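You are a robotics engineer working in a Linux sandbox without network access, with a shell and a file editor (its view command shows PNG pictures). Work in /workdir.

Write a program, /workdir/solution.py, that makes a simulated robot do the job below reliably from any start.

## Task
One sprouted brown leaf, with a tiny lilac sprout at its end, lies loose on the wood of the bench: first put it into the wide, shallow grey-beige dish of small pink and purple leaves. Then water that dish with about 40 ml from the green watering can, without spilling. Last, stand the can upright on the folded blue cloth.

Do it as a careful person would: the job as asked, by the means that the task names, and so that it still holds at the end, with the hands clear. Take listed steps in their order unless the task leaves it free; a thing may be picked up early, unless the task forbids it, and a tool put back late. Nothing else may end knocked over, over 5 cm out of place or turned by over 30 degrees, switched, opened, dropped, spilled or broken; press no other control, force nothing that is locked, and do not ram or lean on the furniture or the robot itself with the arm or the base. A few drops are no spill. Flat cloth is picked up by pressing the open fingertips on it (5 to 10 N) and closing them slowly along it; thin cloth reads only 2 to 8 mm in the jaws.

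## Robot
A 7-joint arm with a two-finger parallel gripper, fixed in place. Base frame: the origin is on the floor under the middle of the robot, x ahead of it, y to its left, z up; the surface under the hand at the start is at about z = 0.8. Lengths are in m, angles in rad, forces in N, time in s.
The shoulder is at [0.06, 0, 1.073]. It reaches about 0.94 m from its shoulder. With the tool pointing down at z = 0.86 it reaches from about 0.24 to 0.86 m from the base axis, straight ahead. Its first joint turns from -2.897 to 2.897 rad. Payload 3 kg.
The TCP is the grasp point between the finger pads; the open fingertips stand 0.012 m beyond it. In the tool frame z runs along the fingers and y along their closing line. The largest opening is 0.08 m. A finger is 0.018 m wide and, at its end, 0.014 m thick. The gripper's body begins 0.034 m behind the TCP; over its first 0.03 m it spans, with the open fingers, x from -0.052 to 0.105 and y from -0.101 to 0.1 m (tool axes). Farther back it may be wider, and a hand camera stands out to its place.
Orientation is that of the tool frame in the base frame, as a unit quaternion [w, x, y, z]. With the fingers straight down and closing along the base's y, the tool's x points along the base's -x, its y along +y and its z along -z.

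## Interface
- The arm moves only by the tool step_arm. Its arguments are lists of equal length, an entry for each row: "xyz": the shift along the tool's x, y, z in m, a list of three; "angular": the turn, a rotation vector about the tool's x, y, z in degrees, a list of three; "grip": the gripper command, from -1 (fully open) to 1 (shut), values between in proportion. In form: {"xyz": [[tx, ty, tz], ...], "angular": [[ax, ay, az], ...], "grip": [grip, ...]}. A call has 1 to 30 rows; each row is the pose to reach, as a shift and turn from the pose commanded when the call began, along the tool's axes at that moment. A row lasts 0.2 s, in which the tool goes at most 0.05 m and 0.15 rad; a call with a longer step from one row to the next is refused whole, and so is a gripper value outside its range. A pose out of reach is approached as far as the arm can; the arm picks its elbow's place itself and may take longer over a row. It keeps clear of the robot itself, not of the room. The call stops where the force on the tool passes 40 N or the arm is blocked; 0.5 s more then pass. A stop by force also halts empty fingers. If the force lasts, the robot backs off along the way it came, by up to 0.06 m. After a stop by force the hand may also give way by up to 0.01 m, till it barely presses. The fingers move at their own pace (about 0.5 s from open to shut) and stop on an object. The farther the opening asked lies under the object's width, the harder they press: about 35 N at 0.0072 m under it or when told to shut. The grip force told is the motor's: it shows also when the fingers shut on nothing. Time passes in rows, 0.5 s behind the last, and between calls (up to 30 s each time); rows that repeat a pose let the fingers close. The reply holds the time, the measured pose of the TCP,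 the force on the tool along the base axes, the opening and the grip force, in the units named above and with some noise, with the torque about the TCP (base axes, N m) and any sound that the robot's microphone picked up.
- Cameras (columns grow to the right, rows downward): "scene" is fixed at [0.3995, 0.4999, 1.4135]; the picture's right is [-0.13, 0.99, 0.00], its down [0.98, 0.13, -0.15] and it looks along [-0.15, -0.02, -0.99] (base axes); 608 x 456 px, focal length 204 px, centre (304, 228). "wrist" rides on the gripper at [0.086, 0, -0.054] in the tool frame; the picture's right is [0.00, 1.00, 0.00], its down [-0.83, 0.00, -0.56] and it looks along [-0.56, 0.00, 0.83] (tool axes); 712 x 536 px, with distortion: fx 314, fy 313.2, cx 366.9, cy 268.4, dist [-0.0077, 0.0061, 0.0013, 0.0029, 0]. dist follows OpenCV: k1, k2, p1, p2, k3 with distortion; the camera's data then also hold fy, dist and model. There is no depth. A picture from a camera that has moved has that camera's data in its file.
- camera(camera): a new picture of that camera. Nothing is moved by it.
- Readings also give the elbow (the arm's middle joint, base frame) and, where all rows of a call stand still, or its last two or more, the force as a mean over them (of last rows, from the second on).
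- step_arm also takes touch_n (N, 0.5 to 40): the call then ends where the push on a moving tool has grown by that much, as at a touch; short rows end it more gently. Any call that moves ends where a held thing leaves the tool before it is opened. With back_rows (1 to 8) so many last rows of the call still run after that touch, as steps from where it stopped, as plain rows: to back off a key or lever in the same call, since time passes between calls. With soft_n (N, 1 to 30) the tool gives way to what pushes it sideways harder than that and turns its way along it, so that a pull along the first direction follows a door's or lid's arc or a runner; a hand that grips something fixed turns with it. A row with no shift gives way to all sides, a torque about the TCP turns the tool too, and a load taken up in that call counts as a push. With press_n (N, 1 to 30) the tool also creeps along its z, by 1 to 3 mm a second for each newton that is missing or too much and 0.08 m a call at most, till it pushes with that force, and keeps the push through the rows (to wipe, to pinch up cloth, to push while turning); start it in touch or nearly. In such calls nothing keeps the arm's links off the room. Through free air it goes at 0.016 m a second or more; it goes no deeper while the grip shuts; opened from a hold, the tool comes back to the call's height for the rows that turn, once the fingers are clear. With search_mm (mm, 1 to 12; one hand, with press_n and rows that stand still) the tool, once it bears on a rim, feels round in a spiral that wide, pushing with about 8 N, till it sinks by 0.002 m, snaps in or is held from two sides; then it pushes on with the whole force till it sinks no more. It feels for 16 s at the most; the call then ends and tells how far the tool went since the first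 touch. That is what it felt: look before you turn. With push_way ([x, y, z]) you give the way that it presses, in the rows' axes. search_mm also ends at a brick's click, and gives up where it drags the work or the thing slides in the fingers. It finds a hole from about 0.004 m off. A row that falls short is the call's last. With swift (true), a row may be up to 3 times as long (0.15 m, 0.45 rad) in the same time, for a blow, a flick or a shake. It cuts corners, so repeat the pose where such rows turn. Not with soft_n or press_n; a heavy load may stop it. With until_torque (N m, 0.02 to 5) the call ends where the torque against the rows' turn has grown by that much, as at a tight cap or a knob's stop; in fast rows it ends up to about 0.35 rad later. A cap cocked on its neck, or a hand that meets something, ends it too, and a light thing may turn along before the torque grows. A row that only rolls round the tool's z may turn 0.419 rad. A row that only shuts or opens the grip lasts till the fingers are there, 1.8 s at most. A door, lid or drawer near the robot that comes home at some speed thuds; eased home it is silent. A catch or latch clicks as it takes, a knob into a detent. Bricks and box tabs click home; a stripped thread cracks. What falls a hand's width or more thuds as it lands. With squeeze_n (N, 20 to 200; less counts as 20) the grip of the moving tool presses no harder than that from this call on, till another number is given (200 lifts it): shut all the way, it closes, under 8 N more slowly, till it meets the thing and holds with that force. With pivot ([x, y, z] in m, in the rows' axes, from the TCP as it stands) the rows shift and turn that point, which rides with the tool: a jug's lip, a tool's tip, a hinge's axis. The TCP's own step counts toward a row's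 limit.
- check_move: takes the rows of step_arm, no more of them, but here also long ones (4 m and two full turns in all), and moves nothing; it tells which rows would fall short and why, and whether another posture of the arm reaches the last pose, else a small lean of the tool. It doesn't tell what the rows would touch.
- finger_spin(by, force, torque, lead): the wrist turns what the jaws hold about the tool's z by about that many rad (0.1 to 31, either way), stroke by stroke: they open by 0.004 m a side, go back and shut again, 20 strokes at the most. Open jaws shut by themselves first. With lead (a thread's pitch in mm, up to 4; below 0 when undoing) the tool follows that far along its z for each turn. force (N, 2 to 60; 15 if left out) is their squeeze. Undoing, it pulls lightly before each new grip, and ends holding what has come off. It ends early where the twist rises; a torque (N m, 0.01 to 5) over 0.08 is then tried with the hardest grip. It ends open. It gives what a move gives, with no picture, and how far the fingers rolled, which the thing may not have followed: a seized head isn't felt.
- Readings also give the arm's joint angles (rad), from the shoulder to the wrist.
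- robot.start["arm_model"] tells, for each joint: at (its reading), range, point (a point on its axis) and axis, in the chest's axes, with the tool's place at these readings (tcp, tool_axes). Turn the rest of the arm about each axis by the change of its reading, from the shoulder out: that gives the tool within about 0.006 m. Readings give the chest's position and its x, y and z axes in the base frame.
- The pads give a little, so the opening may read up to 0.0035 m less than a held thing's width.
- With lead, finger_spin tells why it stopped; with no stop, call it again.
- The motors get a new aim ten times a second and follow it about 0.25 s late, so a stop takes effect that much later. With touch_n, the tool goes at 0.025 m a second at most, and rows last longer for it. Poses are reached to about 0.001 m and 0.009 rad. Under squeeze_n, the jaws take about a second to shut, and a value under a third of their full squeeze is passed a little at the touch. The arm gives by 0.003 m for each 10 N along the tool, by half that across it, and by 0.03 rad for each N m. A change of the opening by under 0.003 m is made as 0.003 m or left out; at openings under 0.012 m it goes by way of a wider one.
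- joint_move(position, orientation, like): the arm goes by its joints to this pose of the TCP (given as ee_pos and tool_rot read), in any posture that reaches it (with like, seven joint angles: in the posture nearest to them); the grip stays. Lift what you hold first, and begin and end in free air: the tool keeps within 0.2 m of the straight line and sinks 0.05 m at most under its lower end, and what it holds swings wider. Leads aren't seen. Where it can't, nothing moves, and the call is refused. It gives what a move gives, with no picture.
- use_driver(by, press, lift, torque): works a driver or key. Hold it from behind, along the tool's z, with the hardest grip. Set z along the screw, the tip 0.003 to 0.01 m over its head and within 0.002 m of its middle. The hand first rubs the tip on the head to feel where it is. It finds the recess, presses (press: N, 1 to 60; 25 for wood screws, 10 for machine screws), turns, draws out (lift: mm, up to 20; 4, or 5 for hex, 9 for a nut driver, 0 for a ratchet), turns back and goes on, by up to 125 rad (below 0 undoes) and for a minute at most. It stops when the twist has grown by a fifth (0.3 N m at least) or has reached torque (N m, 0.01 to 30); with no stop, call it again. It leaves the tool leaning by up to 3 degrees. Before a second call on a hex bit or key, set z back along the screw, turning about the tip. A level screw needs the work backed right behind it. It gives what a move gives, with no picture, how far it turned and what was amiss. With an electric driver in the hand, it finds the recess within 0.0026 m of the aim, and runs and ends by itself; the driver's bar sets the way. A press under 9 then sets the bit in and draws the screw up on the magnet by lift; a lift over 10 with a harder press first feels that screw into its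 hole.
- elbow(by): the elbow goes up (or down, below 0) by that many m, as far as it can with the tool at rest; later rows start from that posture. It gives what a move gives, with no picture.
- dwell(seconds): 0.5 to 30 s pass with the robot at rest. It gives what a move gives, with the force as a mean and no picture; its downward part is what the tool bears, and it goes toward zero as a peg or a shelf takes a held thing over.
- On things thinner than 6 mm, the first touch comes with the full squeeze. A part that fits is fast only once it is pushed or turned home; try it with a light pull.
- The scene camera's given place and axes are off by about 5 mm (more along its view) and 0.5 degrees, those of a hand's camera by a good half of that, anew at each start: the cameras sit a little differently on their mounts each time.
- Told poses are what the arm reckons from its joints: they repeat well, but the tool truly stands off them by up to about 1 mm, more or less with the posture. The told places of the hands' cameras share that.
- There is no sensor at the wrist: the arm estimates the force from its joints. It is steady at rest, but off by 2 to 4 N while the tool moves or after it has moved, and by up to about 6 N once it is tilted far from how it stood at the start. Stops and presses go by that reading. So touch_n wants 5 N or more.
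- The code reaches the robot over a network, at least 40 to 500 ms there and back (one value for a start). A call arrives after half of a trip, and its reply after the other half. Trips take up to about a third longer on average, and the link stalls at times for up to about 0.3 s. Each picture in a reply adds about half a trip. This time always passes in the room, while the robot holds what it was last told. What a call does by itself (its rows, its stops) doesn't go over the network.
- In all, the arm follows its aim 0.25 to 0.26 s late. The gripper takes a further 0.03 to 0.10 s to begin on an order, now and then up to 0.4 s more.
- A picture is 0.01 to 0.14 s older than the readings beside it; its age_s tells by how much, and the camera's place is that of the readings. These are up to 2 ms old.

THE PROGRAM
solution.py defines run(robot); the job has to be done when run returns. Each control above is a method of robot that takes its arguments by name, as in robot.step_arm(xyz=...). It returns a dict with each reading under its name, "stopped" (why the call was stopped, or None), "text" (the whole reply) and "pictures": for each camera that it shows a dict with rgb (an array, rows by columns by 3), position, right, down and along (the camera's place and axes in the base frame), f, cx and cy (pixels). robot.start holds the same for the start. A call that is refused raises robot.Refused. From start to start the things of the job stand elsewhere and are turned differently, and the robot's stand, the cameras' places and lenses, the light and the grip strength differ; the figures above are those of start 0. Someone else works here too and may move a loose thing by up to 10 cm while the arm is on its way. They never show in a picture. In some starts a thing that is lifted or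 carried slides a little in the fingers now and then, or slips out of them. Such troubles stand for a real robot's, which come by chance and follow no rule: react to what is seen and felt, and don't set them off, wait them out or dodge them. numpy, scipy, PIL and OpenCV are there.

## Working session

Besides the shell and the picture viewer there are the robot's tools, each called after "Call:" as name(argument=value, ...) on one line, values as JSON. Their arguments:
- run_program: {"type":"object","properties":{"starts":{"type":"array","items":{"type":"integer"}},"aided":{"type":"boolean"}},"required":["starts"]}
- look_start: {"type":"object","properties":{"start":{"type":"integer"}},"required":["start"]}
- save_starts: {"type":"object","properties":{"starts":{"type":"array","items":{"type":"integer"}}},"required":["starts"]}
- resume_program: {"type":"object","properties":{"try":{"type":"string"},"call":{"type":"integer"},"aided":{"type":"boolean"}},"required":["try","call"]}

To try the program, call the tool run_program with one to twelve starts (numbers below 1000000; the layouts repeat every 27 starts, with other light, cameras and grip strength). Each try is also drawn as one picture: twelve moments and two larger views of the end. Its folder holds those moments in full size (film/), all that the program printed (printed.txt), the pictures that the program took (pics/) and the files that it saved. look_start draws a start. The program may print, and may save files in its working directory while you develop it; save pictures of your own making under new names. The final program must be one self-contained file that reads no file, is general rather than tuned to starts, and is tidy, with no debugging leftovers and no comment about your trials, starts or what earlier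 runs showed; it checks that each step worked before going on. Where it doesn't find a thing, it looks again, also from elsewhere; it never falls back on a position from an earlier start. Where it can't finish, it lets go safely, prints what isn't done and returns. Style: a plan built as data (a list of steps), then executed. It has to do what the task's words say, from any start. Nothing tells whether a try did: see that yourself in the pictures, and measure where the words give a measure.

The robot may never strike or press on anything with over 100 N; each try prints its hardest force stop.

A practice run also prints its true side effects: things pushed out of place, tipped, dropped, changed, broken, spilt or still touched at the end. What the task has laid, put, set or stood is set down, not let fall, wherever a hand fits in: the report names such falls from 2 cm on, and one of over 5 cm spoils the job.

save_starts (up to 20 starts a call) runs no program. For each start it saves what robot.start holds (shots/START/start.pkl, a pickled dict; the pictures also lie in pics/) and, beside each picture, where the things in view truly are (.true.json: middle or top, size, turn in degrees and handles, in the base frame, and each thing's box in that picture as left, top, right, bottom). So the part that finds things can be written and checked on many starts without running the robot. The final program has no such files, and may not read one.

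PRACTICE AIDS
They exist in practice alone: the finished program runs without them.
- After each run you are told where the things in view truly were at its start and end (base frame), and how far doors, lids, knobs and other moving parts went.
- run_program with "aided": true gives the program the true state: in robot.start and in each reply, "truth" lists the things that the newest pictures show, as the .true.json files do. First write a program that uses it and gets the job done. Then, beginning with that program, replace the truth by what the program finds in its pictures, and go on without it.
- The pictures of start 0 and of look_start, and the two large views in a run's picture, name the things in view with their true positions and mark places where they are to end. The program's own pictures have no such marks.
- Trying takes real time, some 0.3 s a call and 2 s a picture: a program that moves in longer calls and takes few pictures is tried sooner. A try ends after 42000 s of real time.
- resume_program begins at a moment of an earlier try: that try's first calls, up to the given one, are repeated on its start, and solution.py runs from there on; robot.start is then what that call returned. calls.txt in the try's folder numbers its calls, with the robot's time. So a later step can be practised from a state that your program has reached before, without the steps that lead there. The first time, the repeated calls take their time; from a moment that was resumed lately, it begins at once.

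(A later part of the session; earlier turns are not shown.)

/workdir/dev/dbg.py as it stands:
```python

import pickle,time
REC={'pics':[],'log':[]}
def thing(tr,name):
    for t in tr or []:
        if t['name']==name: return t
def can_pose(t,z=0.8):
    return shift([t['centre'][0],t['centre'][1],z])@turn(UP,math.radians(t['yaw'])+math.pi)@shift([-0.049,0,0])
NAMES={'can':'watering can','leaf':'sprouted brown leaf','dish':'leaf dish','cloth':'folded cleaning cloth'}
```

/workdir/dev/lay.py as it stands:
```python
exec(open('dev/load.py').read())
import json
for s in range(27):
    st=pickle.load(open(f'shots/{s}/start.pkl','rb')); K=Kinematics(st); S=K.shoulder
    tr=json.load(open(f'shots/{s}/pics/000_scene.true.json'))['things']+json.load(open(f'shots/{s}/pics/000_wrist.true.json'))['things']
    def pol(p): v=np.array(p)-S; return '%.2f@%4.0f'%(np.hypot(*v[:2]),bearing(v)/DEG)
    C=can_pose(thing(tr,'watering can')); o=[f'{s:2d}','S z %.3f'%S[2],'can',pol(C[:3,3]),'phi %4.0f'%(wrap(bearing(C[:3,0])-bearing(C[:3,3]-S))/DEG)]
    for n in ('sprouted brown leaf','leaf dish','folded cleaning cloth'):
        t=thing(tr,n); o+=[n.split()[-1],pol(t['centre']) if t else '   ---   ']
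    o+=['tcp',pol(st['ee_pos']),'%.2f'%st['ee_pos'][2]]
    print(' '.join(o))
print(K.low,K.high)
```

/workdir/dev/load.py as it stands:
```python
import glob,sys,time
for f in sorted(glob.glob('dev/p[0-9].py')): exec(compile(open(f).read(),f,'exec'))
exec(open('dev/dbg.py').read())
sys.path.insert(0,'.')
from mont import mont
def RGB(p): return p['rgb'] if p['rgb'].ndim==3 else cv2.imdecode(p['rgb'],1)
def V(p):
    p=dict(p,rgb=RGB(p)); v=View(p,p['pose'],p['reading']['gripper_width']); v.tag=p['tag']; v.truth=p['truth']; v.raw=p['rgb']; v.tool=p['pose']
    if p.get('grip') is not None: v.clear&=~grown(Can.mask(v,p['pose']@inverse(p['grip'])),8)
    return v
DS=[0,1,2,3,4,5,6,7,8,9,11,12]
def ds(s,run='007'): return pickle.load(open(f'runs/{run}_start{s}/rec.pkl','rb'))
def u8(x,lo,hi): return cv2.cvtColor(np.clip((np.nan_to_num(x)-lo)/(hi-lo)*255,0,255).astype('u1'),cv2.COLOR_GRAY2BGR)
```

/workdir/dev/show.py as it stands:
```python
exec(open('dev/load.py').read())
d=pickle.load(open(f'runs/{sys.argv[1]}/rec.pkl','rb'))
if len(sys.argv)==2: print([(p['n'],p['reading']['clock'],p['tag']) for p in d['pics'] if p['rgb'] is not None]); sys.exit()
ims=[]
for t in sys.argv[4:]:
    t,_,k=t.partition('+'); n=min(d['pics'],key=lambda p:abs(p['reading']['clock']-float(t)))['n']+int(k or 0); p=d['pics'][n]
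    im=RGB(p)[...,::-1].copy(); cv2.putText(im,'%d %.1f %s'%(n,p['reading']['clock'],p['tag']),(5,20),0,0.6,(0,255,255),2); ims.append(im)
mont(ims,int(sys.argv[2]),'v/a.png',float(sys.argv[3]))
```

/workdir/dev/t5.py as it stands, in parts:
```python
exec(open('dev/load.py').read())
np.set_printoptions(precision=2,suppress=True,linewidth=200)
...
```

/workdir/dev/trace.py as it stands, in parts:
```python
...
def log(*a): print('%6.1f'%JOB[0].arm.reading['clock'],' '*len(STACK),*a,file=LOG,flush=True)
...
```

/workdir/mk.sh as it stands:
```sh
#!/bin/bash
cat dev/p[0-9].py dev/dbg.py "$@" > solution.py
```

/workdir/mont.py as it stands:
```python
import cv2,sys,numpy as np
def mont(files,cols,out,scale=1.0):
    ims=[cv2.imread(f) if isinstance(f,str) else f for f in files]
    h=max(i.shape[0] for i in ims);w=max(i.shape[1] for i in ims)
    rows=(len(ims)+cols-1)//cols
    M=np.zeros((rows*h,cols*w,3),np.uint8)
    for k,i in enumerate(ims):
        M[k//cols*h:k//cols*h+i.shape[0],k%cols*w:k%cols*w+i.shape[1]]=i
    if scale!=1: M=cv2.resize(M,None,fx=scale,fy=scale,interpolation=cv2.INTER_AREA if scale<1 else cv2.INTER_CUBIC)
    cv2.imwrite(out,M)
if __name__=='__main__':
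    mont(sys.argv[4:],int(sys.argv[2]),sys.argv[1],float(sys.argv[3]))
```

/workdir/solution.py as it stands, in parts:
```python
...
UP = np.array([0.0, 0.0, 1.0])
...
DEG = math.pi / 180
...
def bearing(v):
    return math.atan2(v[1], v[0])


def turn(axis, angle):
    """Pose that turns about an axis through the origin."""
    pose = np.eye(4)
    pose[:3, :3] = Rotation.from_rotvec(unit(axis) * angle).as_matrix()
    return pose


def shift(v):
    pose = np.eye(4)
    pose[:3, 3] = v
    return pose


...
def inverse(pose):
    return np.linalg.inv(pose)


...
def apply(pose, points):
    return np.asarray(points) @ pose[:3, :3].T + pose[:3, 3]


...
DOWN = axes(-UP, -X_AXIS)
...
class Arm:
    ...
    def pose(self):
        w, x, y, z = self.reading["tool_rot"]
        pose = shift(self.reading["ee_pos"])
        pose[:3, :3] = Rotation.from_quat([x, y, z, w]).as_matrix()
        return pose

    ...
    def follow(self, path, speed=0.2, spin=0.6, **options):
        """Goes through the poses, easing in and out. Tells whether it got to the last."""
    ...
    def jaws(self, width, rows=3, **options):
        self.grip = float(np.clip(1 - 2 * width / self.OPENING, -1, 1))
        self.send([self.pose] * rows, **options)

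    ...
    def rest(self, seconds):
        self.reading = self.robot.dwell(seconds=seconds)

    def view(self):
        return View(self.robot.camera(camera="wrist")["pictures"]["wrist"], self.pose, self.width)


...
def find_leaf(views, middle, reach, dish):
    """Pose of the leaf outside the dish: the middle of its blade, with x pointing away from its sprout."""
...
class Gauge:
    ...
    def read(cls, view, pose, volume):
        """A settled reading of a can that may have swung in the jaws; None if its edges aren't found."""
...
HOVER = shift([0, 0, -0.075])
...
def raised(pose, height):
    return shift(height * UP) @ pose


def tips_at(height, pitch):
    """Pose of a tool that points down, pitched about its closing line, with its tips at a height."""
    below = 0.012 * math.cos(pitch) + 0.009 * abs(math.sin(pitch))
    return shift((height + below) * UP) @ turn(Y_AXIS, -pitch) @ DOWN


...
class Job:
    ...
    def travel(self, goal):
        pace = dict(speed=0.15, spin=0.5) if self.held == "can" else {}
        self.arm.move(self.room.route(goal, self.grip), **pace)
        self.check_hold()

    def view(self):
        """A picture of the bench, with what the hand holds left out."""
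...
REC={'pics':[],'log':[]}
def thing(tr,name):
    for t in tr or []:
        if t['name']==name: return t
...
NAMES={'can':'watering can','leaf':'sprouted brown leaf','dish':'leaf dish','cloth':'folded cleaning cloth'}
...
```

```bash
cd /workdir && head -70 runs/013_start11/log.txt | cut -c1-200; echo; head -60 runs/013_start11/calls.txt | cut -c1-200
```

```text
   0.0  > survey dish leaf can cloth
   2.3   travel [-25.  39.  42. -25.   0.   0.] route 0 cost 0.18 len 0.18 q [-0.14 -0.56 -0.22  2.23 -0.12  1.46  0.12]
   2.3   find dish (0.770 0.207 0.800 h0) err [-1. -5.] 90 [0.6   0.38  0.371 0.153]
   2.3   find leaf (0.478 0.191 0.800 h6) err [-1.  7.] 124 
   2.3   find can (0.577 -0.248 0.800 h94) err [5. 1.] -0 share 0.72
   2.3   find cloth False False 
   5.6   travel [10. 39. 42. 10.  0.  0.] route 0 cost 0.39 len 0.39 q [ 0.14 -0.54  0.02  2.23  0.02  1.46 -0.01]
   5.6   find cloth False False 
   8.6   travel [45. 39. 42. 45.  0.  0.] route 0 cost 0.39 len 0.39 q [ 0.43 -0.57  0.27  2.23  0.14  1.46 -0.14]
   8.6   find cloth (0.300 0.360 0.820 h0) err [-1.  4.] -78 
   8.6  > take leaf
   8.6   ranked 85 of 120 0 [0.51 0.51 0.86]
  12.6   travel [25. 46.  9.  6.  0.  0.] route 0 cost 0.42 len 0.42 q [ 0.17  0.07  0.26  2.53 -0.03  0.54  0.35]
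  12.6   sight leaf True (0.474 0.199 0.800 h21) err [-7.  0.] 139 
  16.7   send True {'touch_n': 12} z 0.8151 aim 0.8150 w 0.0801 0.1 F [1.1, -1.3, 0.9]  
  27.9   !! take the leaf isn't in the fingers
  27.9  > recover
  27.9   > let_go
  32.1  > take leaf
  32.1   ranked 85 of 120 60 [0.43 0.63 0.77]
  33.6   travel [26. 46.  9. 21.  0.  0.] route 0 cost 0.04 len 0.04 q [ 0.16  0.06  0.29  2.54 -0.04  0.54  0.11]
  33.6   sight leaf False (0.470 0.203 0.800 h31) err [-6.  0.] 139 
  33.6   ranked 85 of 120 0 [0.32 0.7  0.79]
  35.4   travel [26. 46.  9. 31.  0.  0.] route 0 cost 0.03 len 0.03 q [ 0.16  0.06  0.3   2.54 -0.04  0.54 -0.06]
  35.4   sight leaf True (0.470 0.202 0.800 h29) err [-5.  0.] 137 
  39.5   send True {'touch_n': 12} z 0.8153 aim 0.8150 w 0.0798 0.0 F [0.8, -3.0, 0.8]  
  56.8   !! take the leaf isn't in the fingers
  56.8  > recover
  56.8   > let_go
  61.1  > take leaf
  61.1   ranked 86 of 120 60 [0.36 0.66 0.79]
  62.6   travel [26. 46.  9. 29.  0.  0.] route 0 cost 0.04 len 0.04 q [ 0.16  0.06  0.3   2.54 -0.03  0.55 -0.02]
  62.6   sight leaf False (0.472 0.199 0.800 h46) err [-7. -0.] 140 
  62.6   ranked 85 of 120 0 [0.28 0.77 0.82]
  65.1   travel [26. 46.  9. 46.  0.  0.] route 0 cost 0.06 len 0.06 q [ 0.14  0.06  0.3   2.54 -0.04  0.54 -0.33]
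  65.1   sight leaf True (0.473 0.197 0.800 h42) err [-5.  0.] 136 
  69.3   send True {'touch_n': 12} z 0.8155 aim 0.8150 w 0.0796 0.0 F [0.4, -0.7, 2.1]  
  84.1   !! take the leaf isn't in the fingers
  84.1  > recover
  84.1   > let_go
  88.4  > take leaf
  88.4   ranked 86 of 120 60 [0.28 0.79 0.81]
  89.7   travel [26. 46.  9. 42.  0.  0.] route 0 cost 0.00 len 0.00 q [ 0.15  0.06  0.3   2.54 -0.04  0.54 -0.26]
  89.7   sight leaf False (0.473 0.194 0.800 h54) err [-7. -1.] 139 
  89.7   ranked 86 of 120 0 [0.29 0.78 0.84]
  91.5   travel [25. 46.  9. 54.  0.  0.] route 0 cost 0.04 len 0.04 q [ 0.13  0.06  0.3   2.54 -0.04  0.54 -0.49]
  91.5   sight leaf True (0.474 0.192 0.800 h51) err [-5. -0.] 136 
  95.7   send True {'touch_n': 12} z 0.8141 aim 0.8150 w 0.0796 0.1 F [0.2, -0.4, 1.5]  
 105.7   send False {} z 0.8150 aim 0.8150 w 0.0273 2.4 F [-0.1, -0.8, 1.8] stopped in row 3: the held thing left the tool; the commanded pose is now the measured one 
 108.1  > look_at dish
 108.1   ranked 9 of 9 1 [0.24 0.44 0.6 ]
 111.3   travel [16. 64. 26. 16. -0. -6.] route 0 cost 0.31 len 0.31 q [ 0.11  0.23  0.18  1.82 -0.05  0.98  0.03]
 111.3   find dish (0.768 0.207 0.800 h0) err [-1. -7.] 90 [0.85  0.637 0.476 0.174]
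 111.3  ranked 30 of 40 0 [2.66 3.04 3.15]
 114.2  travel [16. 74. 12. 16.  0.  0.] route 0 cost 0.17 len 0.17 q [ 0.18  0.76  0.15  1.34 -0.12  1.05  0.06]
 114.2  find dish False False [0.575 0.472 0.364 0.103]
 118.7  send True {'touch_n': 8} z 0.8431 aim 0.8430 w 0.0273 2.0 F [1.0, -0.1, 0.1]  
 118.7  > let_go
 124.4  changed 0.9585799
 124.4  > look_at can
 124.4   ranked 9 of 9 1 [0.29 0.39 0.64]
 129.6   travel [-22.  46.  36. -22.  -0.  -6.] route 3 cost 0.72 len 0.72 q [-0.22 -0.4  -0.14  2.28 -0.06  1.15  0.05]
 129.6   find can (0.578 -0.249 0.800 h94) err [ 4. -0.] -0 share 0.71
 129.6  ranked 3 of 3 0 [1.49 2.16 2.82]
 129.6  > take can
 129.6   ranked 3 of 3 0 [1.49 2.16 2.82]
 133.6   travel [-31.  61.  25. -86.  -0.  15.] route 0 cost 0.35 len 0.32 q [-0.39  0.3  -0.24  1.71  0.28  1.32  0.79]
 133.6   sight can True (0.580 -0.253 0.800 h94) err [-1. -2.] -0 share 0.78
 137.8   send True {'touch_n': 12} z 0.9748 aim 0.9751 w 0.0801 0.1 F [-1.3, 0.1, 2.2]  
 140.1   send True {'squeeze_n': 200} z 0.9749 aim 0.9748 w 0.0161 35.1 F [-2.1, 0.0, 2.1]  

1 2.3 s step_arm
2 2.4 s camera
3 5.6 s step_arm
4 5.7 s camera
5 8.6 s step_arm
6 8.8 s camera
7 12.6 s step_arm
8 12.7 s camera
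9 16.7 s step_arm
10 18.1 s step_arm
11 19.4 s step_arm
12 20.6 s step_arm
13 21.8 s step_arm
14 23.0 s step_arm
15 24.2 s step_arm
16 25.5 s step_arm
17 27.9 s step_arm
18 29.7 s step_arm
19 32.1 s step_arm
20 33.6 s step_arm
21 33.8 s camera
22 35.4 s step_arm
23 35.5 s camera
24 39.5 s step_arm
25 41.0 s step_arm
26 42.2 s step_arm
27 43.4 s step_arm
28 44.6 s step_arm
29 45.8 s step_arm
30 47.1 s step_arm
31 48.3 s step_arm
32 49.5 s step_arm
33 50.7 s step_arm
34 52.0 s step_arm
35 53.2 s step_arm
36 54.4 s step_arm
37 56.8 s step_arm
38 58.6 s step_arm
39 61.1 s step_arm
40 62.6 s step_arm
41 62.7 s camera
42 65.1 s step_arm
43 65.2 s camera
44 69.3 s step_arm
45 70.7 s step_arm
46 71.9 s step_arm
47 73.1 s step_arm
48 74.4 s step_arm
49 75.6 s step_arm
50 76.8 s step_arm
51 78.0 s step_arm
52 79.2 s step_arm
53 80.5 s step_arm
54 81.7 s step_arm
55 82.9 s step_arm
56 84.1 s step_arm
57 86.0 s step_arm
58 88.4 s step_arm
59 89.7 s step_arm
60 89.8 s camera
```

```bash
cd /workdir && cat dev/e6.py; cat runs/012_start3/printed.txt | head -60 | cut -c1-200; cat runs/012_start3/log.txt | head -50 | cut -c1-200; python dev/lay.py 2>/dev/null | head -40
```

```text
def _run(robot):
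    J=Job(robot); A=J.arm
    def lf():
        J.view(); t=thing(REC['pics'][-1]['truth'],NAMES['leaf']); return t and (t['centre'],t['yaw'],t['tilt'])
    A.jaws(0.048); log(A.reading['text'])
    for w in np.arange(0.0449,0.01,-0.0031):
        A.jaws(w,rows=3); f=A.reading['gripper_force']; A.rest(1.0)
        log('ask %.4f got %.4f force'%(w,A.width),f,A.reading['gripper_force'],A.reading['ft_force'],lf())
        if A.width<0.036:
            P=A.pose; ok=A.follow([raised(P,0.015)],speed=0.03); log('   lifted',ok,A.width,A.reading['gripper_force'],lf()); A.follow([P],speed=0.03)
        if A.reading['gripper_force']>4: break
    A.jaws(0.06); A.follow([A.pose@HOVER]); log(lf())
Poured 40 ml.
Trouble: the can doesn't hang as it should.
Trouble: the can doesn't hang as it should.
Trouble: the can doesn't hang as it should.
Trouble: the can doesn't hang as it should.
Trouble: the can doesn't hang as it should.
Not done: stand the can on the cloth.
   0.0  > survey dish leaf can cloth
   4.0   travel [80. 39. 42. 80.  0.  0.] route 0 cost 0.32 len 0.32 q [ 1.51 -0.55 -0.09  2.23 -0.04  1.45  0.04]
   4.0   find dish (0.194 0.823 0.800 h0) err [ 0. -2.] 0 
   4.0   find leaf (0.224 0.524 0.800 h-161) err [-2.  2.] 147 
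   4.0   find can (0.452 0.618 0.800 h-40) err [-2.  2.] -1 share 0.84
   4.0   find cloth (0.379 0.334 0.820 h0) err [ 1. -9.] 134 
   4.0  > take leaf
   4.0   ranked 89 of 120 60 [0.15 0.25 0.63]
   8.5   travel [73. 55.  9. 19.  0.  0.] route 0 cost 0.43 len 0.43 q [ 1.39  0.28 -0.12  2.22  0.05  0.65  0.91]
   8.5   sight leaf True (0.224 0.519 0.800 h-164) err [-6. -1.] 144 
  12.9   send True {'touch_n': 12} z 0.8153 aim 0.8150 w 0.0799 0.0 F [0.9, 0.7, 1.4]  
  24.8  > look_at dish
  24.8   ranked 6 of 9 1 [0.31 0.65 0.7 ]
  28.6   travel [81. 71. 24. 81. -0. -1.] route 0 cost 0.35 len 0.35 q [ 1.32  0.56  0.13  1.36 -0.07  1.22  0.04]
  28.6   find dish False False 
  31.9   travel [ 73.  70.  21. 116.   0. -14.] route 0 cost 0.16 len 0.16 q [ 1.04  0.44  0.23  1.7   0.1   0.84 -0.83]
  31.9   find dish (0.211 0.814 0.800 h0) err [ 17. -11.] 0 
  31.9  ranked 34 of 40 20 [3.52 3.62 3.81]
  35.4  travel [79. 79. 12. 79.  0.  0.] route 0 cost 0.20 len 0.20 q [ 1.36  1.    0.05  0.9  -0.04  1.24  0.01]
  40.1  send True {'touch_n': 8} z 0.8432 aim 0.8430 w 0.0292 1.5 F [0.6, 0.8, 0.0]  
  40.1  > let_go
  45.8  > survey dish can
  45.8  > look_at can
  45.8   ranked 9 of 9 1 [0.29 0.35 0.64]
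  50.1   travel [55. 61. 34. 55. -0. -1.] route 0 cost 0.40 len 0.40 q [ 1.05  0.14 -0.11  1.72  0.02  1.27 -0.01]
  50.1   find can (0.457 0.615 0.800 h-39) err [4. 3.] 0 share 0.60
  50.1  ranked 3 of 3 0 [0.65 1.07 1.49]
  50.1  > take can
  50.1   ranked 3 of 3 0 [0.65 1.07 1.49]
  55.0   travel [ 62.  74.  25. 141.  -0.  15.] route 0 cost 0.36 len 0.36 q [ 1.12  0.73  0.04  1.05 -0.28  1.44 -1.27]
  55.0   sight can True (0.451 0.616 0.800 h-39) err [-2.  0.] 0 share 0.57
  59.4   send True {'touch_n': 12} z 0.9756 aim 0.9751 w 0.0799 0.1 F [0.8, 1.4, -0.1]  
  61.7   send True {'squeeze_n': 200} z 0.9755 aim 0.9756 w 0.0158 34.7 F [0.1, 1.9, 0.1]  
  64.2  gauge tilt -0.1 V 246.5  pitch 14.9 off [ 1. -0.  6.] Fz None
  64.2  > look_at dish
  64.2   ranked 16 of 48 44 [0.08 0.09 0.1 ]
  68.8   travel [ 87.  62.  31. 150.  -0.  15.] route 0 cost 0.31 len 0.31 q [ 1.39  0.28  0.22  1.61 -0.28  1.42 -0.94]
  68.8   gauge tilt -0.3 V 240.5  pitch 14.8 off [ 2. -1.  7.] Fz None
  68.8   find dish (0.190 0.820 0.800 h0) err [-4. -5.] 0 
  68.8  ranked 28 of 36 21 [1.08 1.09 1.21]
  75.6  travel [ 81.  63.  25. 261.   0.  15.] route 0 cost 0.42 len 0.40 q [ 1.11  0.17  0.32  2.01 -0.07  0.72 -3.1 ]
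  77.4  gauge tilt -0.4 V 246.0  pitch 14.5 off [ 3. -3.  7.] Fz -3.07
  80.4  tip 10.00 
  82.1  gauge tilt 9.8 V 244.2  pitch 14.6 off [ 3. -3.  7.] Fz -5.31
  85.1  tip 10.00 
  86.8  gauge tilt 19.8 V 243.8  pitch 14.9 off [ 2. -3.  7.] Fz -4.7
  89.9  tip 10.00 
  91.6  gauge tilt 30.1 V 247.3  pitch 15.1 off [ 1. -3.  7.] Fz -3.91
  93.4  tip 3.71 
  95.1  gauge tilt 34.0 V 243.4  pitch 15.1 off [ 1. -3.  7.] Fz -4.12
 0 S z 1.073 can 0.91@  47 phi  130 leaf 0.59@  63 dish 0.86@  74 cloth 0.37@  75 tcp 0.51@  77 1.10
 1 S z 1.073 can 0.71@  47 phi   22 leaf 0.55@  72 dish 0.84@  81 cloth 0.37@  72 tcp 0.50@  84 1.08
 2 S z 1.073 can 0.76@  46 phi  149 leaf 0.60@  66 dish 0.86@  74 cloth 0.60@  31 tcp 0.49@ 100 1.13
 3 S z 1.073 can 0.73@  57 phi  -96 leaf 0.55@  72 dish 0.84@  81 cloth 0.46@  45 tcp 0.48@  73 1.12
 4 S z 1.073 can 0.72@  44 phi   58 leaf 0.56@  67 dish 0.85@  77 cloth 0.45@  53 tcp 0.42@ 100 1.15
 5 S z 1.073 can 0.81@  41 phi  -20 leaf 0.61@  62 dish 0.86@  74 cloth 0.47@  47 tcp 0.45@  45 1.15
 6 S z 1.073 can 0.74@  40 phi   77 leaf 0.57@  72 dish 0.85@  77 cloth 0.38@  63 tcp 0.44@  51 1.08
 7 S z 1.073 can 0.81@  52 phi  -79 leaf 0.55@  81 dish 0.83@  84 cloth 0.40@  54 tcp 0.47@  98 1.15
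 8 S z 1.073 can 0.84@  42 phi  -91 leaf 0.61@  69 dish 0.89@  78 cloth 0.61@  51 tcp 0.53@  69 1.16
 9 S z 1.073 can 0.88@  46 phi  -76 leaf 0.57@  68 dish 0.85@  77 cloth 0.45@  54 tcp 0.52@  65 1.15
10 S z 1.073 can 0.71@  46 phi  113 leaf 0.57@  64 dish 0.85@  77 cloth 0.34@  67 tcp 0.44@ 107 1.17
11 S z 1.073 can 0.58@ -26 phi  120 leaf 0.45@  25 dish 0.74@  16 cloth 0.43@  56 tcp 0.43@ -33 1.09
12 S z 1.073 can 0.80@  42 phi  162 leaf 0.60@  62 dish 0.86@  74 cloth 0.38@  66 tcp 0.49@  47 1.07
13 S z 1.073 can 0.77@  43 phi  -43 leaf 0.58@  63 dish 0.86@  74 cloth 0.34@  72 tcp 0.50@ 103 1.07
14 S z 1.073 can 0.81@  50 phi  -71 leaf 0.58@  66 dish 0.86@  74 cloth 0.60@  35 tcp 0.40@  97 1.08
15 S z 1.073 can 0.72@  59 phi -154 leaf 0.57@  71 dish 0.84@  81 cloth 0.36@  70 tcp 0.45@  55 1.09
16 S z 1.073 can 0.76@  51 phi  -90 leaf 0.57@  70 dish 0.85@  77 cloth 0.34@  82 tcp 0.39@  75 1.12
17 S z 1.073 can 0.78@  47 phi  -15 leaf 0.56@  65 dish 0.85@  77 cloth 0.51@  43 tcp 0.50@ 104 1.14
18 S z 1.073 can 0.72@  42 phi   74 leaf 0.56@  64 dish 0.86@  74 cloth 0.42@  51 tcp 0.43@  21 1.16
19 S z 1.073 can 0.79@  51 phi  -56 leaf    ---    dish 0.85@  77 cloth 0.45@  48 tcp 0.43@  18 1.16
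20 S z 1.073 can 0.53@ -19 phi  -76 leaf 0.46@  25 dish 0.74@  16 cloth 0.38@  48 tcp 0.38@  -9 1.10
21 S z 1.073 can 0.87@  42 phi  116 leaf 0.63@  71 dish 0.89@  78 cloth 0.39@  78 tcp 0.39@  24 1.13
22 S z 1.073 can 0.80@  59 phi  -77 leaf 0.60@  74 dish 0.89@  81 cloth 0.58@  48 tcp 0.54@  85 1.12
23 S z 1.073 can 0.68@  46 phi    2 leaf 0.55@  65 dish 0.85@  77 cloth 0.38@  59 tcp 0.44@  48 1.08
24 S z 1.073 can 0.90@ -58 phi  129 leaf 0.54@ -35 dish 0.77@ -22 cloth 0.34@ -52 tcp 0.38@ -13 1.15
25 S z 1.073 can 0.76@  43 phi  -68 leaf 0.53@  71 dish 0.84@  81 cloth 0.39@  55 tcp 0.50@ 103 1.17
26 S z 1.073 can 0.67@  57 phi  -55 leaf 0.57@  71 dish 0.84@  81 cloth 0.32@  81 tcp 0.50@ 110 1.12
[-2.86234 -1.72788 -2.86234  0.5     -2.86234  0.1     -3.64774] [2.86234 1.72788 2.86234 3.03687 2.86234 3.12414 2.07694]
```

```bash
cd /workdir && cat > dev/e7.py <<'EOF'
def _run(robot):
    J=Job(robot); A=J.arm
    def lf():
        J.view(); t=thing(REC['pics'][-1]['truth'],NAMES['leaf'])
        if not t: return None
        return np.round(apply(inverse(A.pose),t['centre'])*1000,1),t['yaw'],t['tilt']
    J.view(); log(thing(REC['pics'][-1]['truth'],NAMES['leaf']))
    for w in np.arange(0.05,0.01,-0.0032):
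        A.jaws(w,rows=3); f=A.reading['gripper_force']
        log('ask %.4f got %.4f force'%(w,A.width),f,A.reading['ft_force'],lf())
        if A.reading['gripper_force']>4.5: break
    P=A.pose
    for h in (0.005,0.015,0.04):
        ok=A.follow([raised(P,h)],speed=0.05); log('   lifted',ok,A.width,A.reading['gripper_force'],lf())
    A.rest(5); log('   rest',A.width,A.reading['gripper_force'],lf())
    A.follow([P],speed=0.03)
    A.jaws(0.06); A.follow([A.pose@HOVER]); log(lf())
EOF
./mk.sh dev/trace.py dev/e7.py; python -c "import ast;ast.parse(open('solution.py').read())"
```

```text
(no output)
```

Call:
resume_program(try="013_start11", call=24, aided=true)

```text
start 11: the program ran to its end; ended at 76 s after 39 calls; force stops 0; side effects: none; picture: runs/014_start11/film.png
truly, at the start (base frame, m): sprouted brown leaf middle [0.471, 0.193, 0.809], turned -118.0 degrees; leaf dish middle [0.775, 0.206, 0.819], turned -90.0 degrees; watering can middle [0.575, -0.204, 0.894], turned -86.0 degrees; folded cleaning cloth middle [0.304, 0.36, 0.81], turned 78.0 degrees; jade cutting middle [0.746, -0.15, 0.897], turned -90.0 degrees; clay pot with the jade middle [0.746, -0.15, 0.847], turned -90.0 degrees; tub of potting mix middle [0.53, -0.56, 0.831], turned -90.0 degrees
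truly, at the end (base frame, m): sprouted brown leaf middle [0.472, 0.189, 0.809], turned -102.0 degrees; leaf dish middle [0.775, 0.206, 0.819], turned -90.0 degrees; watering can middle [0.575, -0.204, 0.894], turned -86.0 degrees; folded cleaning cloth middle [0.304, 0.36, 0.81], turned 78.0 degrees; sprouted shrivelled leaf middle [0.708, 0.223, 0.823], turned -90.0 degrees; sprouted pink leaf middle [0.704, 0.254, 0.824], turned -90.0 degrees; bare shrivelled leaf middle [0.715, 0.136, 0.82], turned -88.0 degrees; sprouted purple leaf middle [0.726, 0.182, 0.823], turned -90.0 degrees; callused leaf middle [0.517, 0.461, 0.809], turned -90.0 degrees; callused leaf middle [0.546, 0.453, 0.81], turned -90.0 degrees; sprouted pink leaf middle [0.748, 0.236, 0.824], turned -90.0 degrees; bare green leaf middle [0.744, 0.273, 0.821], turned -90.0 degrees; sprouted purple leaf middle [0.752, 0.153, 0.823], turned -90.0 degrees; callused leaf middle [0.574, 0.466, 0.808], turned -90.0 degrees; sprouted pink leaf middle [0.766, 0.191, 0.824], turned -90.0 degrees; wide clay saucer middle [0.545, 0.49, 0.811], turned -90.0 degrees
```

```bash
cd /workdir && cat runs/014_start11/log.txt | cut -c1-330; python dev/show.py 014_start11
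```

```text
  39.5  {'name': 'sprouted brown leaf', 'centre': [0.468, 0.197, 0.809], 'size': [0.048, 0.045, 0.021], 'yaw': -108.0, 'tilt': 42, 'foot_top_z': [0.779, 0.838]}
  41.2  ask 0.0500 got 0.0499 force 0.0 [0.7, -3.1, 0.6] (array([ 3.4, -3.4,  6.4]), -108.0, 42)
  42.6  ask 0.0468 got 0.0468 force 0.0 [0.6, -3.2, 0.5] (array([ 3.5, -3.5,  6.4]), -108.0, 42)
  44.1  ask 0.0436 got 0.0437 force 0.1 [0.6, -3.1, 0.6] (array([ 3.4, -3.4,  6.4]), -108.0, 42)
  45.5  ask 0.0404 got 0.0408 force 0.0 [0.6, -3.2, 0.5] (array([ 3.5, -3.5,  6.4]), -107.0, 42)
  47.0  ask 0.0372 got 0.0369 force 0.0 [0.6, -3.2, 0.4] (array([ 3.8, -2. ,  6.4]), -103.0, 42)
  48.5  ask 0.0340 got 0.0338 force 0.0 [0.6, -3.1, 0.5] (array([ 4.3, -0.7,  6.4]), -102.0, 42)
  49.9  ask 0.0308 got 0.0307 force 0.1 [0.6, -3.0, 0.5] (array([-0.5, -6.6,  6.4]), -74.0, 42)
  51.4  ask 0.0276 got 0.0278 force 0.1 [0.6, -3.0, 0.5] (array([ 0. , -7.6,  6.4]), -76.0, 42)
  52.8  ask 0.0244 got 0.0247 force 0.0 [1.0, -2.7, 0.6] (array([ 0.4, -8.4,  6.4]), -79.0, 42)
  54.3  ask 0.0212 got 0.0208 force 0.1 [1.1, -2.4, 1.5] (array([ 0.9, -9.3,  6.7]), -83.0, 40)
  55.7  ask 0.0180 got 0.0177 force 0.1 [1.4, -2.3, 0.6] (array([ 0.9, -9.3,  6.8]), -86.0, 40)
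  57.2  ask 0.0148 got 0.0151 force 1.3 [1.6, -2.1, 2.1] (array([  2. , -10. ,   6.9]), -92.0, 40)
  58.8  ask 0.0116 got 0.0120 force 2.8 [3.2, -2.1, 2.8] (array([ 3.3, -9.3,  7.4]), -101.0, 41)
  60.0  send False {} z 0.8203 aim 0.8214 w 0.0112 0.3 F [0.6, -1.8, -0.5] stopped in row 2: the held thing left the tool; the commanded pose is now the measured one 
  60.0     lifted False 0.0112 0.3 (array([ 4.1, -9.7, 11.3]), -104.0, 46)
  61.4     lifted True 0.0112 0.1 (array([ 4.4, -8.8, 22.8]), -103.0, 42)
  63.6     lifted True 0.0112 0.0 (array([ 3.5, -9.6, 47. ]), -103.0, 42)
  69.5     rest 0.0112 0.1 (array([ 3.5, -9.6, 46.9]), -103.0, 42)
  75.4  (array([  5. , -11.9,  83. ]), -102.0, 42)
[(0, 39.5, ''), (1, 41.2, ''), (2, 42.6, ''), (3, 44.1, ''), (4, 45.5, ''), (5, 47.0, ''), (6, 48.5, ''), (7, 49.9, ''), (8, 51.4, ''), (9, 52.8, ''), (10, 54.3, ''), (11, 55.7, ''), (12, 57.2, ''), (13, 58.8, ''), (14, 60.0, ''), (15, 61.4, ''), (16, 63.6, ''), (17, 69.5, ''), (18, 75.4, '')]
```

```bash
cd /workdir && cat > dev/show2.py <<'EOF'
exec(open('dev/load.py').read())
d=pickle.load(open(f'runs/{sys.argv[1]}/rec.pkl','rb'))
x0,y0,x1,y1=map(int,sys.argv[4].split(','))
ims=[]
for n in sys.argv[5:]:
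    p=d['pics'][int(n)]
    im=RGB(p)[y0:y1,x0:x1,::-1].copy(); cv2.putText(im,'%d'%p['n'],(5,20),0,0.6,(0,255,255),2); ims.append(im)
mont(ims,int(sys.argv[2]),'v/a.png',float(sys.argv[3]))
EOF
python dev/show2.py 014_start11 4 1.3 230,130,510,400 0 3 5 6 7 10 13 18
```

```text
(no output)
```

View /workdir/v/a.png

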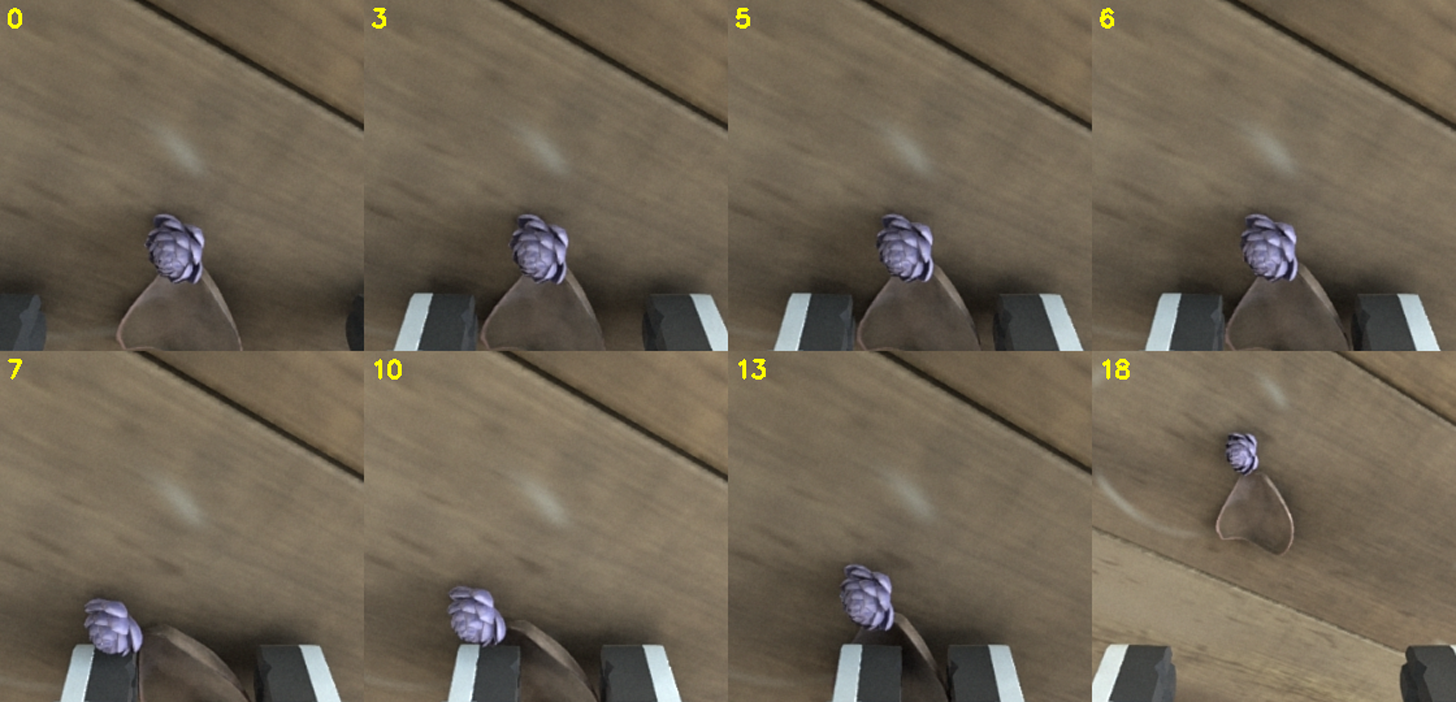

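```bash
cd /workdir && python dev/show2.py 014_start11 4 2.0 280,270,460,500 0 6 7 9 11 13 14 15
```

```text
(no output)
```

View /workdir/v/a.png

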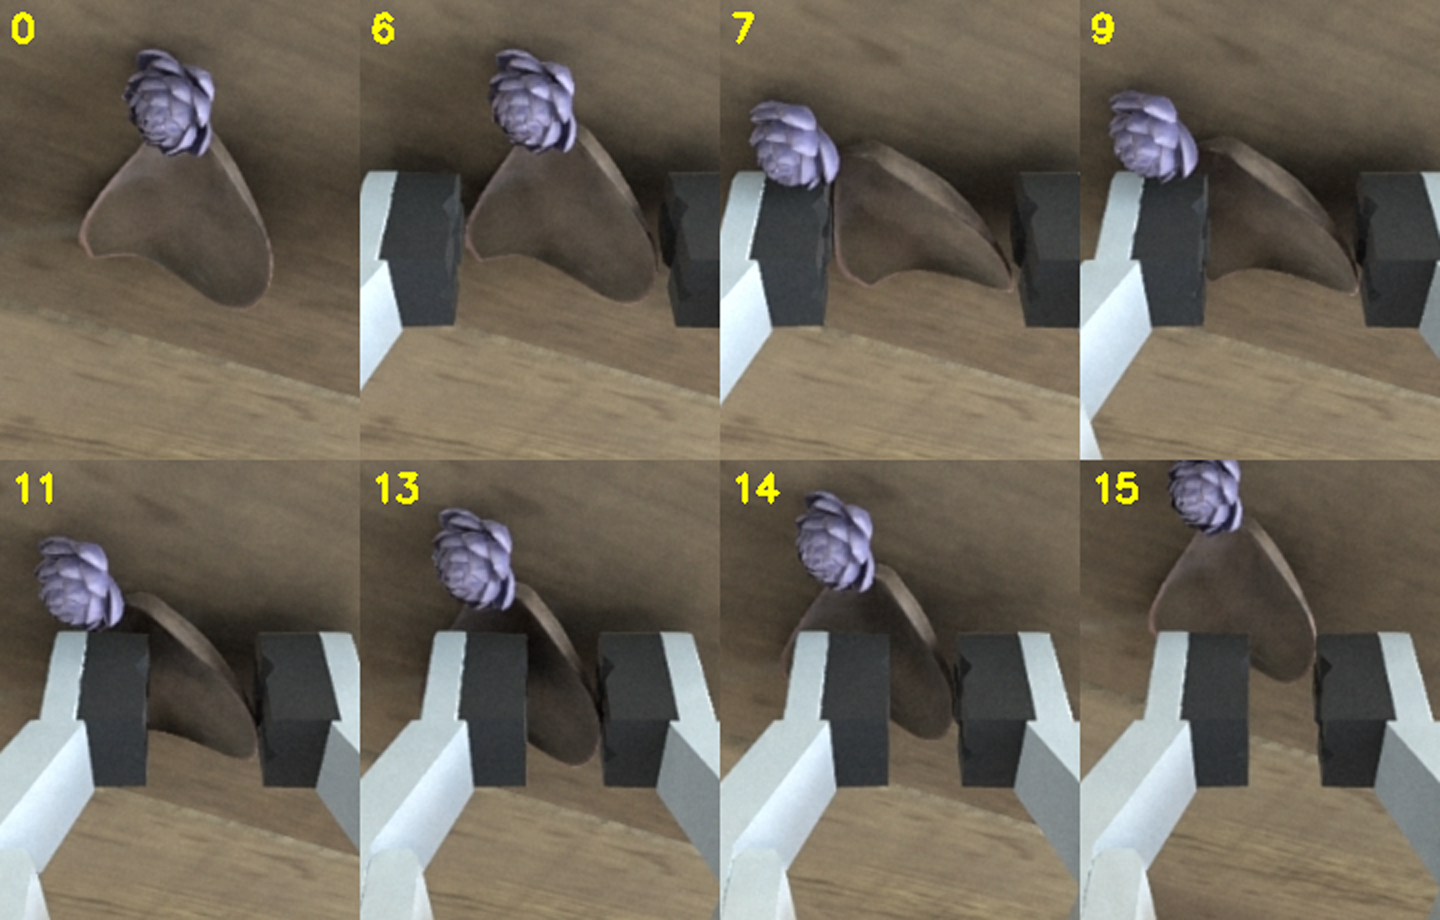

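```bash
cd /workdir && cat > dev/e8.py <<'EOF'
def _run(robot):
    J=Job(robot); A=J.arm; rng=np.random.default_rng(1)
    def lf():
        J.view(); t=thing(REC['pics'][-1]['truth'],NAMES['leaf'])
        if not t: return None
        return np.round(apply(inverse(A.pose),t['centre'])*1000,1),t['yaw'],t['tilt']
    dish=shift([0.775,0.206,0.8])
    for k in range(14):
        A.follow([A.pose@HOVER])
        P=find_leaf([J.view()],A.pose[:3,3],0.2,dish)
        if P is None: log('lost'); break
        gapz=0.001; dx=rng.uniform(-0.004,0.004); dyaw=rng.uniform(-15,15)
        goal=P@shift([dx,0,0])@turn(UP,dyaw*DEG)@tips_at(gapz,0)
        A.follow([goal@HOVER]); A.follow([goal@shift([0,0,-0.02]),goal],speed=0.05)
        z0=A.pose[2,3]-goal[2,3]
        seq=[]
        for w in np.arange(0.044,0.004,-0.0032):
            A.jaws(w,rows=3); seq.append('%.0f:%.1f'%(A.width*1000,A.squeeze))
            if A.squeeze>2.0: break
        z1=A.pose[2,3]-goal[2,3]; f=A.reading['ft_force'][2]
        Q=A.pose; A.follow([raised(Q,0.04)],speed=0.05); A.rest(2)
        log(k,'dx %.1f dyaw %.0f z %.1f %.1f F %.1f'%(dx*1000,dyaw,z0*1000,z1*1000,f),' '.join(seq[2:]),'| lifted',A.width,A.squeeze,lf())
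        A.follow([Q],speed=0.03); A.jaws(0.08,rows=4)
EOF
./mk.sh dev/trace.py dev/e8.py; python -c "import ast;ast.parse(open('solution.py').read())"
```

```text
(no output)
```

Call:
resume_program(try="013_start11", call=24, aided=true)

```text
start 11: the program ran to its end; ended at 394 s after 230 calls; force stops 1, the hardest at 48 N; side effects: none; picture: runs/015_start11/film.png
truly, at the start (base frame, m): sprouted brown leaf middle [0.471, 0.193, 0.809], turned -118.0 degrees; leaf dish middle [0.775, 0.206, 0.819], turned -90.0 degrees; watering can middle [0.575, -0.204, 0.894], turned -86.0 degrees; folded cleaning cloth middle [0.304, 0.36, 0.81], turned 78.0 degrees; jade cutting middle [0.746, -0.15, 0.897], turned -90.0 degrees; clay pot with the jade middle [0.746, -0.15, 0.847], turned -90.0 degrees; tub of potting mix middle [0.53, -0.56, 0.831], turned -90.0 degrees
truly, at the end (base frame, m): sprouted brown leaf middle [0.433, 0.202, 0.809], turned -20.0 degrees; leaf dish middle [0.775, 0.206, 0.819], turned -90.0 degrees; watering can middle [0.575, -0.204, 0.894], turned -86.0 degrees; folded cleaning cloth middle [0.304, 0.36, 0.81], turned 78.0 degrees; callused leaf middle [0.517, 0.461, 0.809], turned -90.0 degrees; callused leaf middle [0.546, 0.453, 0.81], turned -90.0 degrees; sprouted shrivelled leaf middle [0.708, 0.223, 0.823], turned -90.0 degrees; sprouted pink leaf middle [0.704, 0.254, 0.824], turned -90.0 degrees; sprouted purple leaf middle [0.726, 0.182, 0.823], turned -90.0 degrees; callused leaf middle [0.574, 0.466, 0.808], turned -90.0 degrees; wide clay saucer middle [0.545, 0.49, 0.811], turned -90.0 degrees; callused leaf middle [0.516, 0.511, 0.809], turned -90.0 degrees; bare green leaf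 middle [0.744, 0.273, 0.821], turned -90.0 degrees; sprouted pink leaf middle [0.748, 0.236, 0.824], turned -90.0 degrees; sprouted purple leaf middle [0.752, 0.153, 0.823], turned -90.0 degrees; sprouted pink leaf middle [0.766, 0.191, 0.824], turned -90.0 degrees
```

```bash
cd /workdir && cat runs/015_start11/log.txt | cut -c1-260
```

```text
  52.3  send False {} z 0.8127 aim 0.8127 w 0.0309 0.5 F [1.0, -1.3, 1.2] stopped in row 3: the held thing left the tool; the commanded pose is now the measured one 
  60.2  0 dx 0.1 dyaw 14 z -0.4 -0.4 F 1.2 38:0.0 35:0.0 31:0.5 29:1.9 26:5.8 | lifted 0.026 5.0 (array([6. , 2.7, 3.6]), -102.0, 42)
  78.2  send False {} z 0.8124 aim 0.8124 w 0.0278 2.9 F [1.2, -0.3, 0.5] stopped in row 3: the held thing left the tool; the commanded pose is now the measured one 
  83.3  1 dx -2.8 dyaw 13 z -0.5 -0.6 F 0.5 38:0.1 34:0.0 31:0.7 28:2.9 | lifted 0.0278 2.9 (array([2.8, 3. , 3.4]), -95.0, 42)
 111.2  2 dx -1.5 dyaw -2 z -0.6 1.7 F 5.7 38:0.1 34:0.1 31:0.3 27:0.0 24:0.2 21:0.3 18:0.4 16:2.2 | lifted 0.0153 0.1 (array([-1.7, -5.2, 43.5]), -93.0, 42)
 135.2  3 dx 2.6 dyaw -3 z -0.2 -0.4 F 0.3 38:0.0 35:0.0 32:0.6 28:2.3 | lifted 0.0281 1.9 (array([ 7.9, -0.6,  4.6]), -87.0, 42)
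 153.2  send False {} z 0.8132 aim 0.8132 w 0.0281 1.4 F [1.6, -1.0, 1.1] stopped in row 3: the held thing left the tool; the commanded pose is now the measured one 
 159.7  4 dx 0.4 dyaw -14 z 0.2 0.2 F 1.2 38:0.0 35:0.0 32:0.1 28:1.4 25:4.9 | lifted 0.0252 4.3 (array([ 6.6, -3. ,  4.1]), -79.0, 42)
 178.9  send False {} z 0.8129 aim 0.8129 w 0.0281 2.8 F [-0.5, -0.2, 0.9] stopped in row 3: the held thing left the tool; the commanded pose is now the measured one 
 183.9  5 dx 2.0 dyaw 1 z -0.3 -0.1 F 0.9 38:0.2 34:0.0 31:0.7 28:2.8 | lifted 0.0281 2.8 (array([10.5,  0.9,  4. ]), -68.0, 42)
 201.6  send False {} z 0.8134 aim 0.8134 w 0.0309 0.7 F [1.7, -1.2, 2.5] stopped in row 3: the held thing left the tool; the commanded pose is now the measured one 
 208.1  6 dx -1.4 dyaw 9 z 0.4 0.4 F 2.6 38:0.0 35:0.1 31:0.7 29:2.7 | lifted 0.0286 2.3 (array([7.1, 2.3, 4.4]), -60.0, 42)
 236.8  7 dx -1.6 dyaw -1 z -0.1 1.9 F 4.9 38:0.1 34:0.0 31:0.2 27:0.1 24:0.4 21:0.4 18:0.1 16:2.6 | lifted 0.0151 0.1 (array([ 0.4, -4.7, 44.2]), -64.0, 42)
 258.1  send False {} z 0.8143 aim 0.8131 w 0.0242 0.1 F [0.3, -0.9, 5.8] stopped in row 2: the force on the tool passed its limit at 48 N (the readings are from after the stop); the commanded pose is now the measured one 
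 265.9  send False {} z 0.8292 aim 0.8574 w 0.0055 1.3 F [0.6, 0.0, 0.7] stopped in row 4: the held thing left the tool; the commanded pose is now the measured one 
 268.5  8 dx -2.9 dyaw -3 z -0.3 4.4 F 9.6 38:0.0 34:0.1 31:0.1 28:0.1 25:0.2 24:0.1 19:1.3 15:0.9 12:1.5 9:1.7 6:15.2 | lifted 0.0057 2.2 (array([-2.1, -8.1, 10.9]), -82.0, 66)
 293.8  9 dx -2.4 dyaw -7 z 0.6 2.1 F 4.4 38:0.0 35:0.0 32:0.0 28:0.1 25:0.3 22:0.3 19:2.3 | lifted 0.0187 0.1 (array([ 0.7, -6.7, 44.6]), -59.0, 42)
 319.6  10 dx 2.0 dyaw -7 z -0.5 -0.4 F 1.0 38:0.2 35:0.0 31:0.8 28:1.8 26:4.7 | lifted 0.0257 5.0 (array([ 9.9, -0.9,  4. ]), -45.0, 42)
 339.9  send False {} z 0.8138 aim 0.8138 w 0.0281 2.2 F [0.3, -1.4, 1.0] stopped in row 3: the held thing left the tool; the commanded pose is now the measured one 
 345.0  11 dx -0.1 dyaw 14 z 0.7 0.8 F 1.0 38:0.1 35:0.1 32:0.4 28:2.2 | lifted 0.0281 1.8 (array([9.3, 3. , 4.8]), -36.0, 42)
 366.5  12 dx 3.7 dyaw 7 z 0.1 0.2 F 0.4 38:0.2 35:0.0 30:2.3 | lifted 0.0294 1.1 (array([10.8,  1.1,  4.1]), -28.0, 42)
 384.3  send False {} z 0.8131 aim 0.8130 w 0.0278 2.1 F [0.5, 0.5, -0.1] stopped in row 3: the held thing left the tool; the commanded pose is now the measured one 
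 389.4  13 dx 0.3 dyaw -7 z -0.0 0.1 F -0.1 38:0.1 34:0.1 31:0.1 28:2.1 | lifted 0.0278 1.2 (array([ 5.8, -1.6,  4.3]), -20.0, 42)
```

```bash
cd /workdir && cat > dev/e8.py <<'EOF'
def _run(robot):
    J=Job(robot); A=J.arm; rng=np.random.default_rng(2)
    def lf():
        J.view(); return thing(REC['pics'][-1]['truth'],NAMES['leaf'])
    dish=shift([0.775,0.206,0.8]); A.follow([A.pose@HOVER]); home=None
    for k in range(40):
        flip=180*(k//10%2)
        if k%10==0 and k: 
            J.travel(home@turn(UP,flip*DEG)@tips_at(0.0012,0)@HOVER)
        P=find_leaf([J.view()],A.pose[:3,3],0.2,dish); t=thing(REC['pics'][-1]['truth'],NAMES['leaf'])
        if P is None: log('lost'); break
        home=P if home is None else home
        T=shift([*t['centre'][:2],0.8])@turn(UP,(t['yaw']+139)*DEG)
        dx=rng.uniform(-0.001,0.012); dyaw=rng.uniform(-20,35)
        goal=P@shift([dx,0,0])@turn(UP,(dyaw+flip)*DEG)@tips_at(0.0012,0)
        A.follow([goal@HOVER]); A.follow([goal@shift([0,0,-0.02]),goal],speed=0.05)
        rel=inverse(T)@A.pose@inverse(DOWN)@turn(UP,flip*DEG); seen=inverse(T)@P
        seq=[]
        for w in np.arange(0.0378,0.024,-0.0032):
            A.jaws(w,rows=3); seq.append('%.0f:%.1f'%(A.width*1000,A.squeeze))
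            if A.squeeze>1.5: break
        Q=A.pose; ok=A.squeeze>1
        if ok: A.follow([raised(Q,0.02)],speed=0.05)
        log(k,'flip',flip,'seen %.1f %.1f %.0f'%(*seen[:2,3]*1000,bearing(seen[:3,0])/DEG),'grip %.1f %.1f %.0f'%(*rel[:2,3]*1000,bearing(rel[:3,0])/DEG),' '.join(seq[1:]),'| lifted' if ok else 'FAIL',A.squeeze)
        if ok: A.follow([home@turn(UP,(dyaw+flip)*DEG)@tips_at(0.0015,0)],speed=0.05)
        A.jaws(0.08,rows=4); A.follow([home@turn(UP,flip*DEG)@tips_at(0.0012,0)@HOVER])
EOF
./mk.sh dev/trace.py dev/e8.py; python -c "import ast;ast.parse(open('solution.py').read())"
```

```text
(no output)
```

Call:
resume_program(try="013_start11", call=24, aided=true)

```text
start 11: the program ran to its end; ended at 778 s after 462 calls; force stops 0; side effects: dish leaf broken; picture: runs/016_start11/film.png
truly, at the start (base frame, m): sprouted brown leaf middle [0.471, 0.193, 0.809], turned -118.0 degrees; leaf dish middle [0.775, 0.206, 0.819], turned -90.0 degrees; watering can middle [0.575, -0.204, 0.894], turned -86.0 degrees; folded cleaning cloth middle [0.304, 0.36, 0.81], turned 78.0 degrees; jade cutting middle [0.746, -0.15, 0.897], turned -90.0 degrees; clay pot with the jade middle [0.746, -0.15, 0.847], turned -90.0 degrees; tub of potting mix middle [0.53, -0.56, 0.831], turned -90.0 degrees
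truly, at the end (base frame, m): sprouted brown leaf middle [0.457, 0.198, 0.809], turned -115.0 degrees; leaf dish middle [0.775, 0.206, 0.819], turned -90.0 degrees; watering can middle [0.575, -0.204, 0.894], turned -86.0 degrees; folded cleaning cloth middle [0.304, 0.36, 0.81], turned 78.0 degrees; sprouted shrivelled leaf middle [0.708, 0.223, 0.823], turned -90.0 degrees; sprouted pink leaf middle [0.704, 0.254, 0.824], turned -90.0 degrees; sprouted purple leaf middle [0.726, 0.182, 0.823], turned -90.0 degrees; callused leaf middle [0.517, 0.461, 0.809], turned -90.0 degrees; callused leaf middle [0.546, 0.453, 0.81], turned -90.0 degrees; sprouted pink leaf middle [0.748, 0.236, 0.824], turned -90.0 degrees; bare green leaf middle [0.744, 0.273, 0.821], turned -90.0 degrees; sprouted purple leaf middle [0.752, 0.153, 0.823], turned -90.0 degrees; callused leaf middle [0.574, 0.466, 0.808], turned -90.0 degrees; sprouted pink leaf middle [0.766, 0.191, 0.824], turned -90.0 degrees; wide clay saucer middle [0.545, 0.49, 0.811], turned -90.0 degrees; sprouted pink leaf middle [0.766, 0.127, 0.823], turned -90.0 degrees
```

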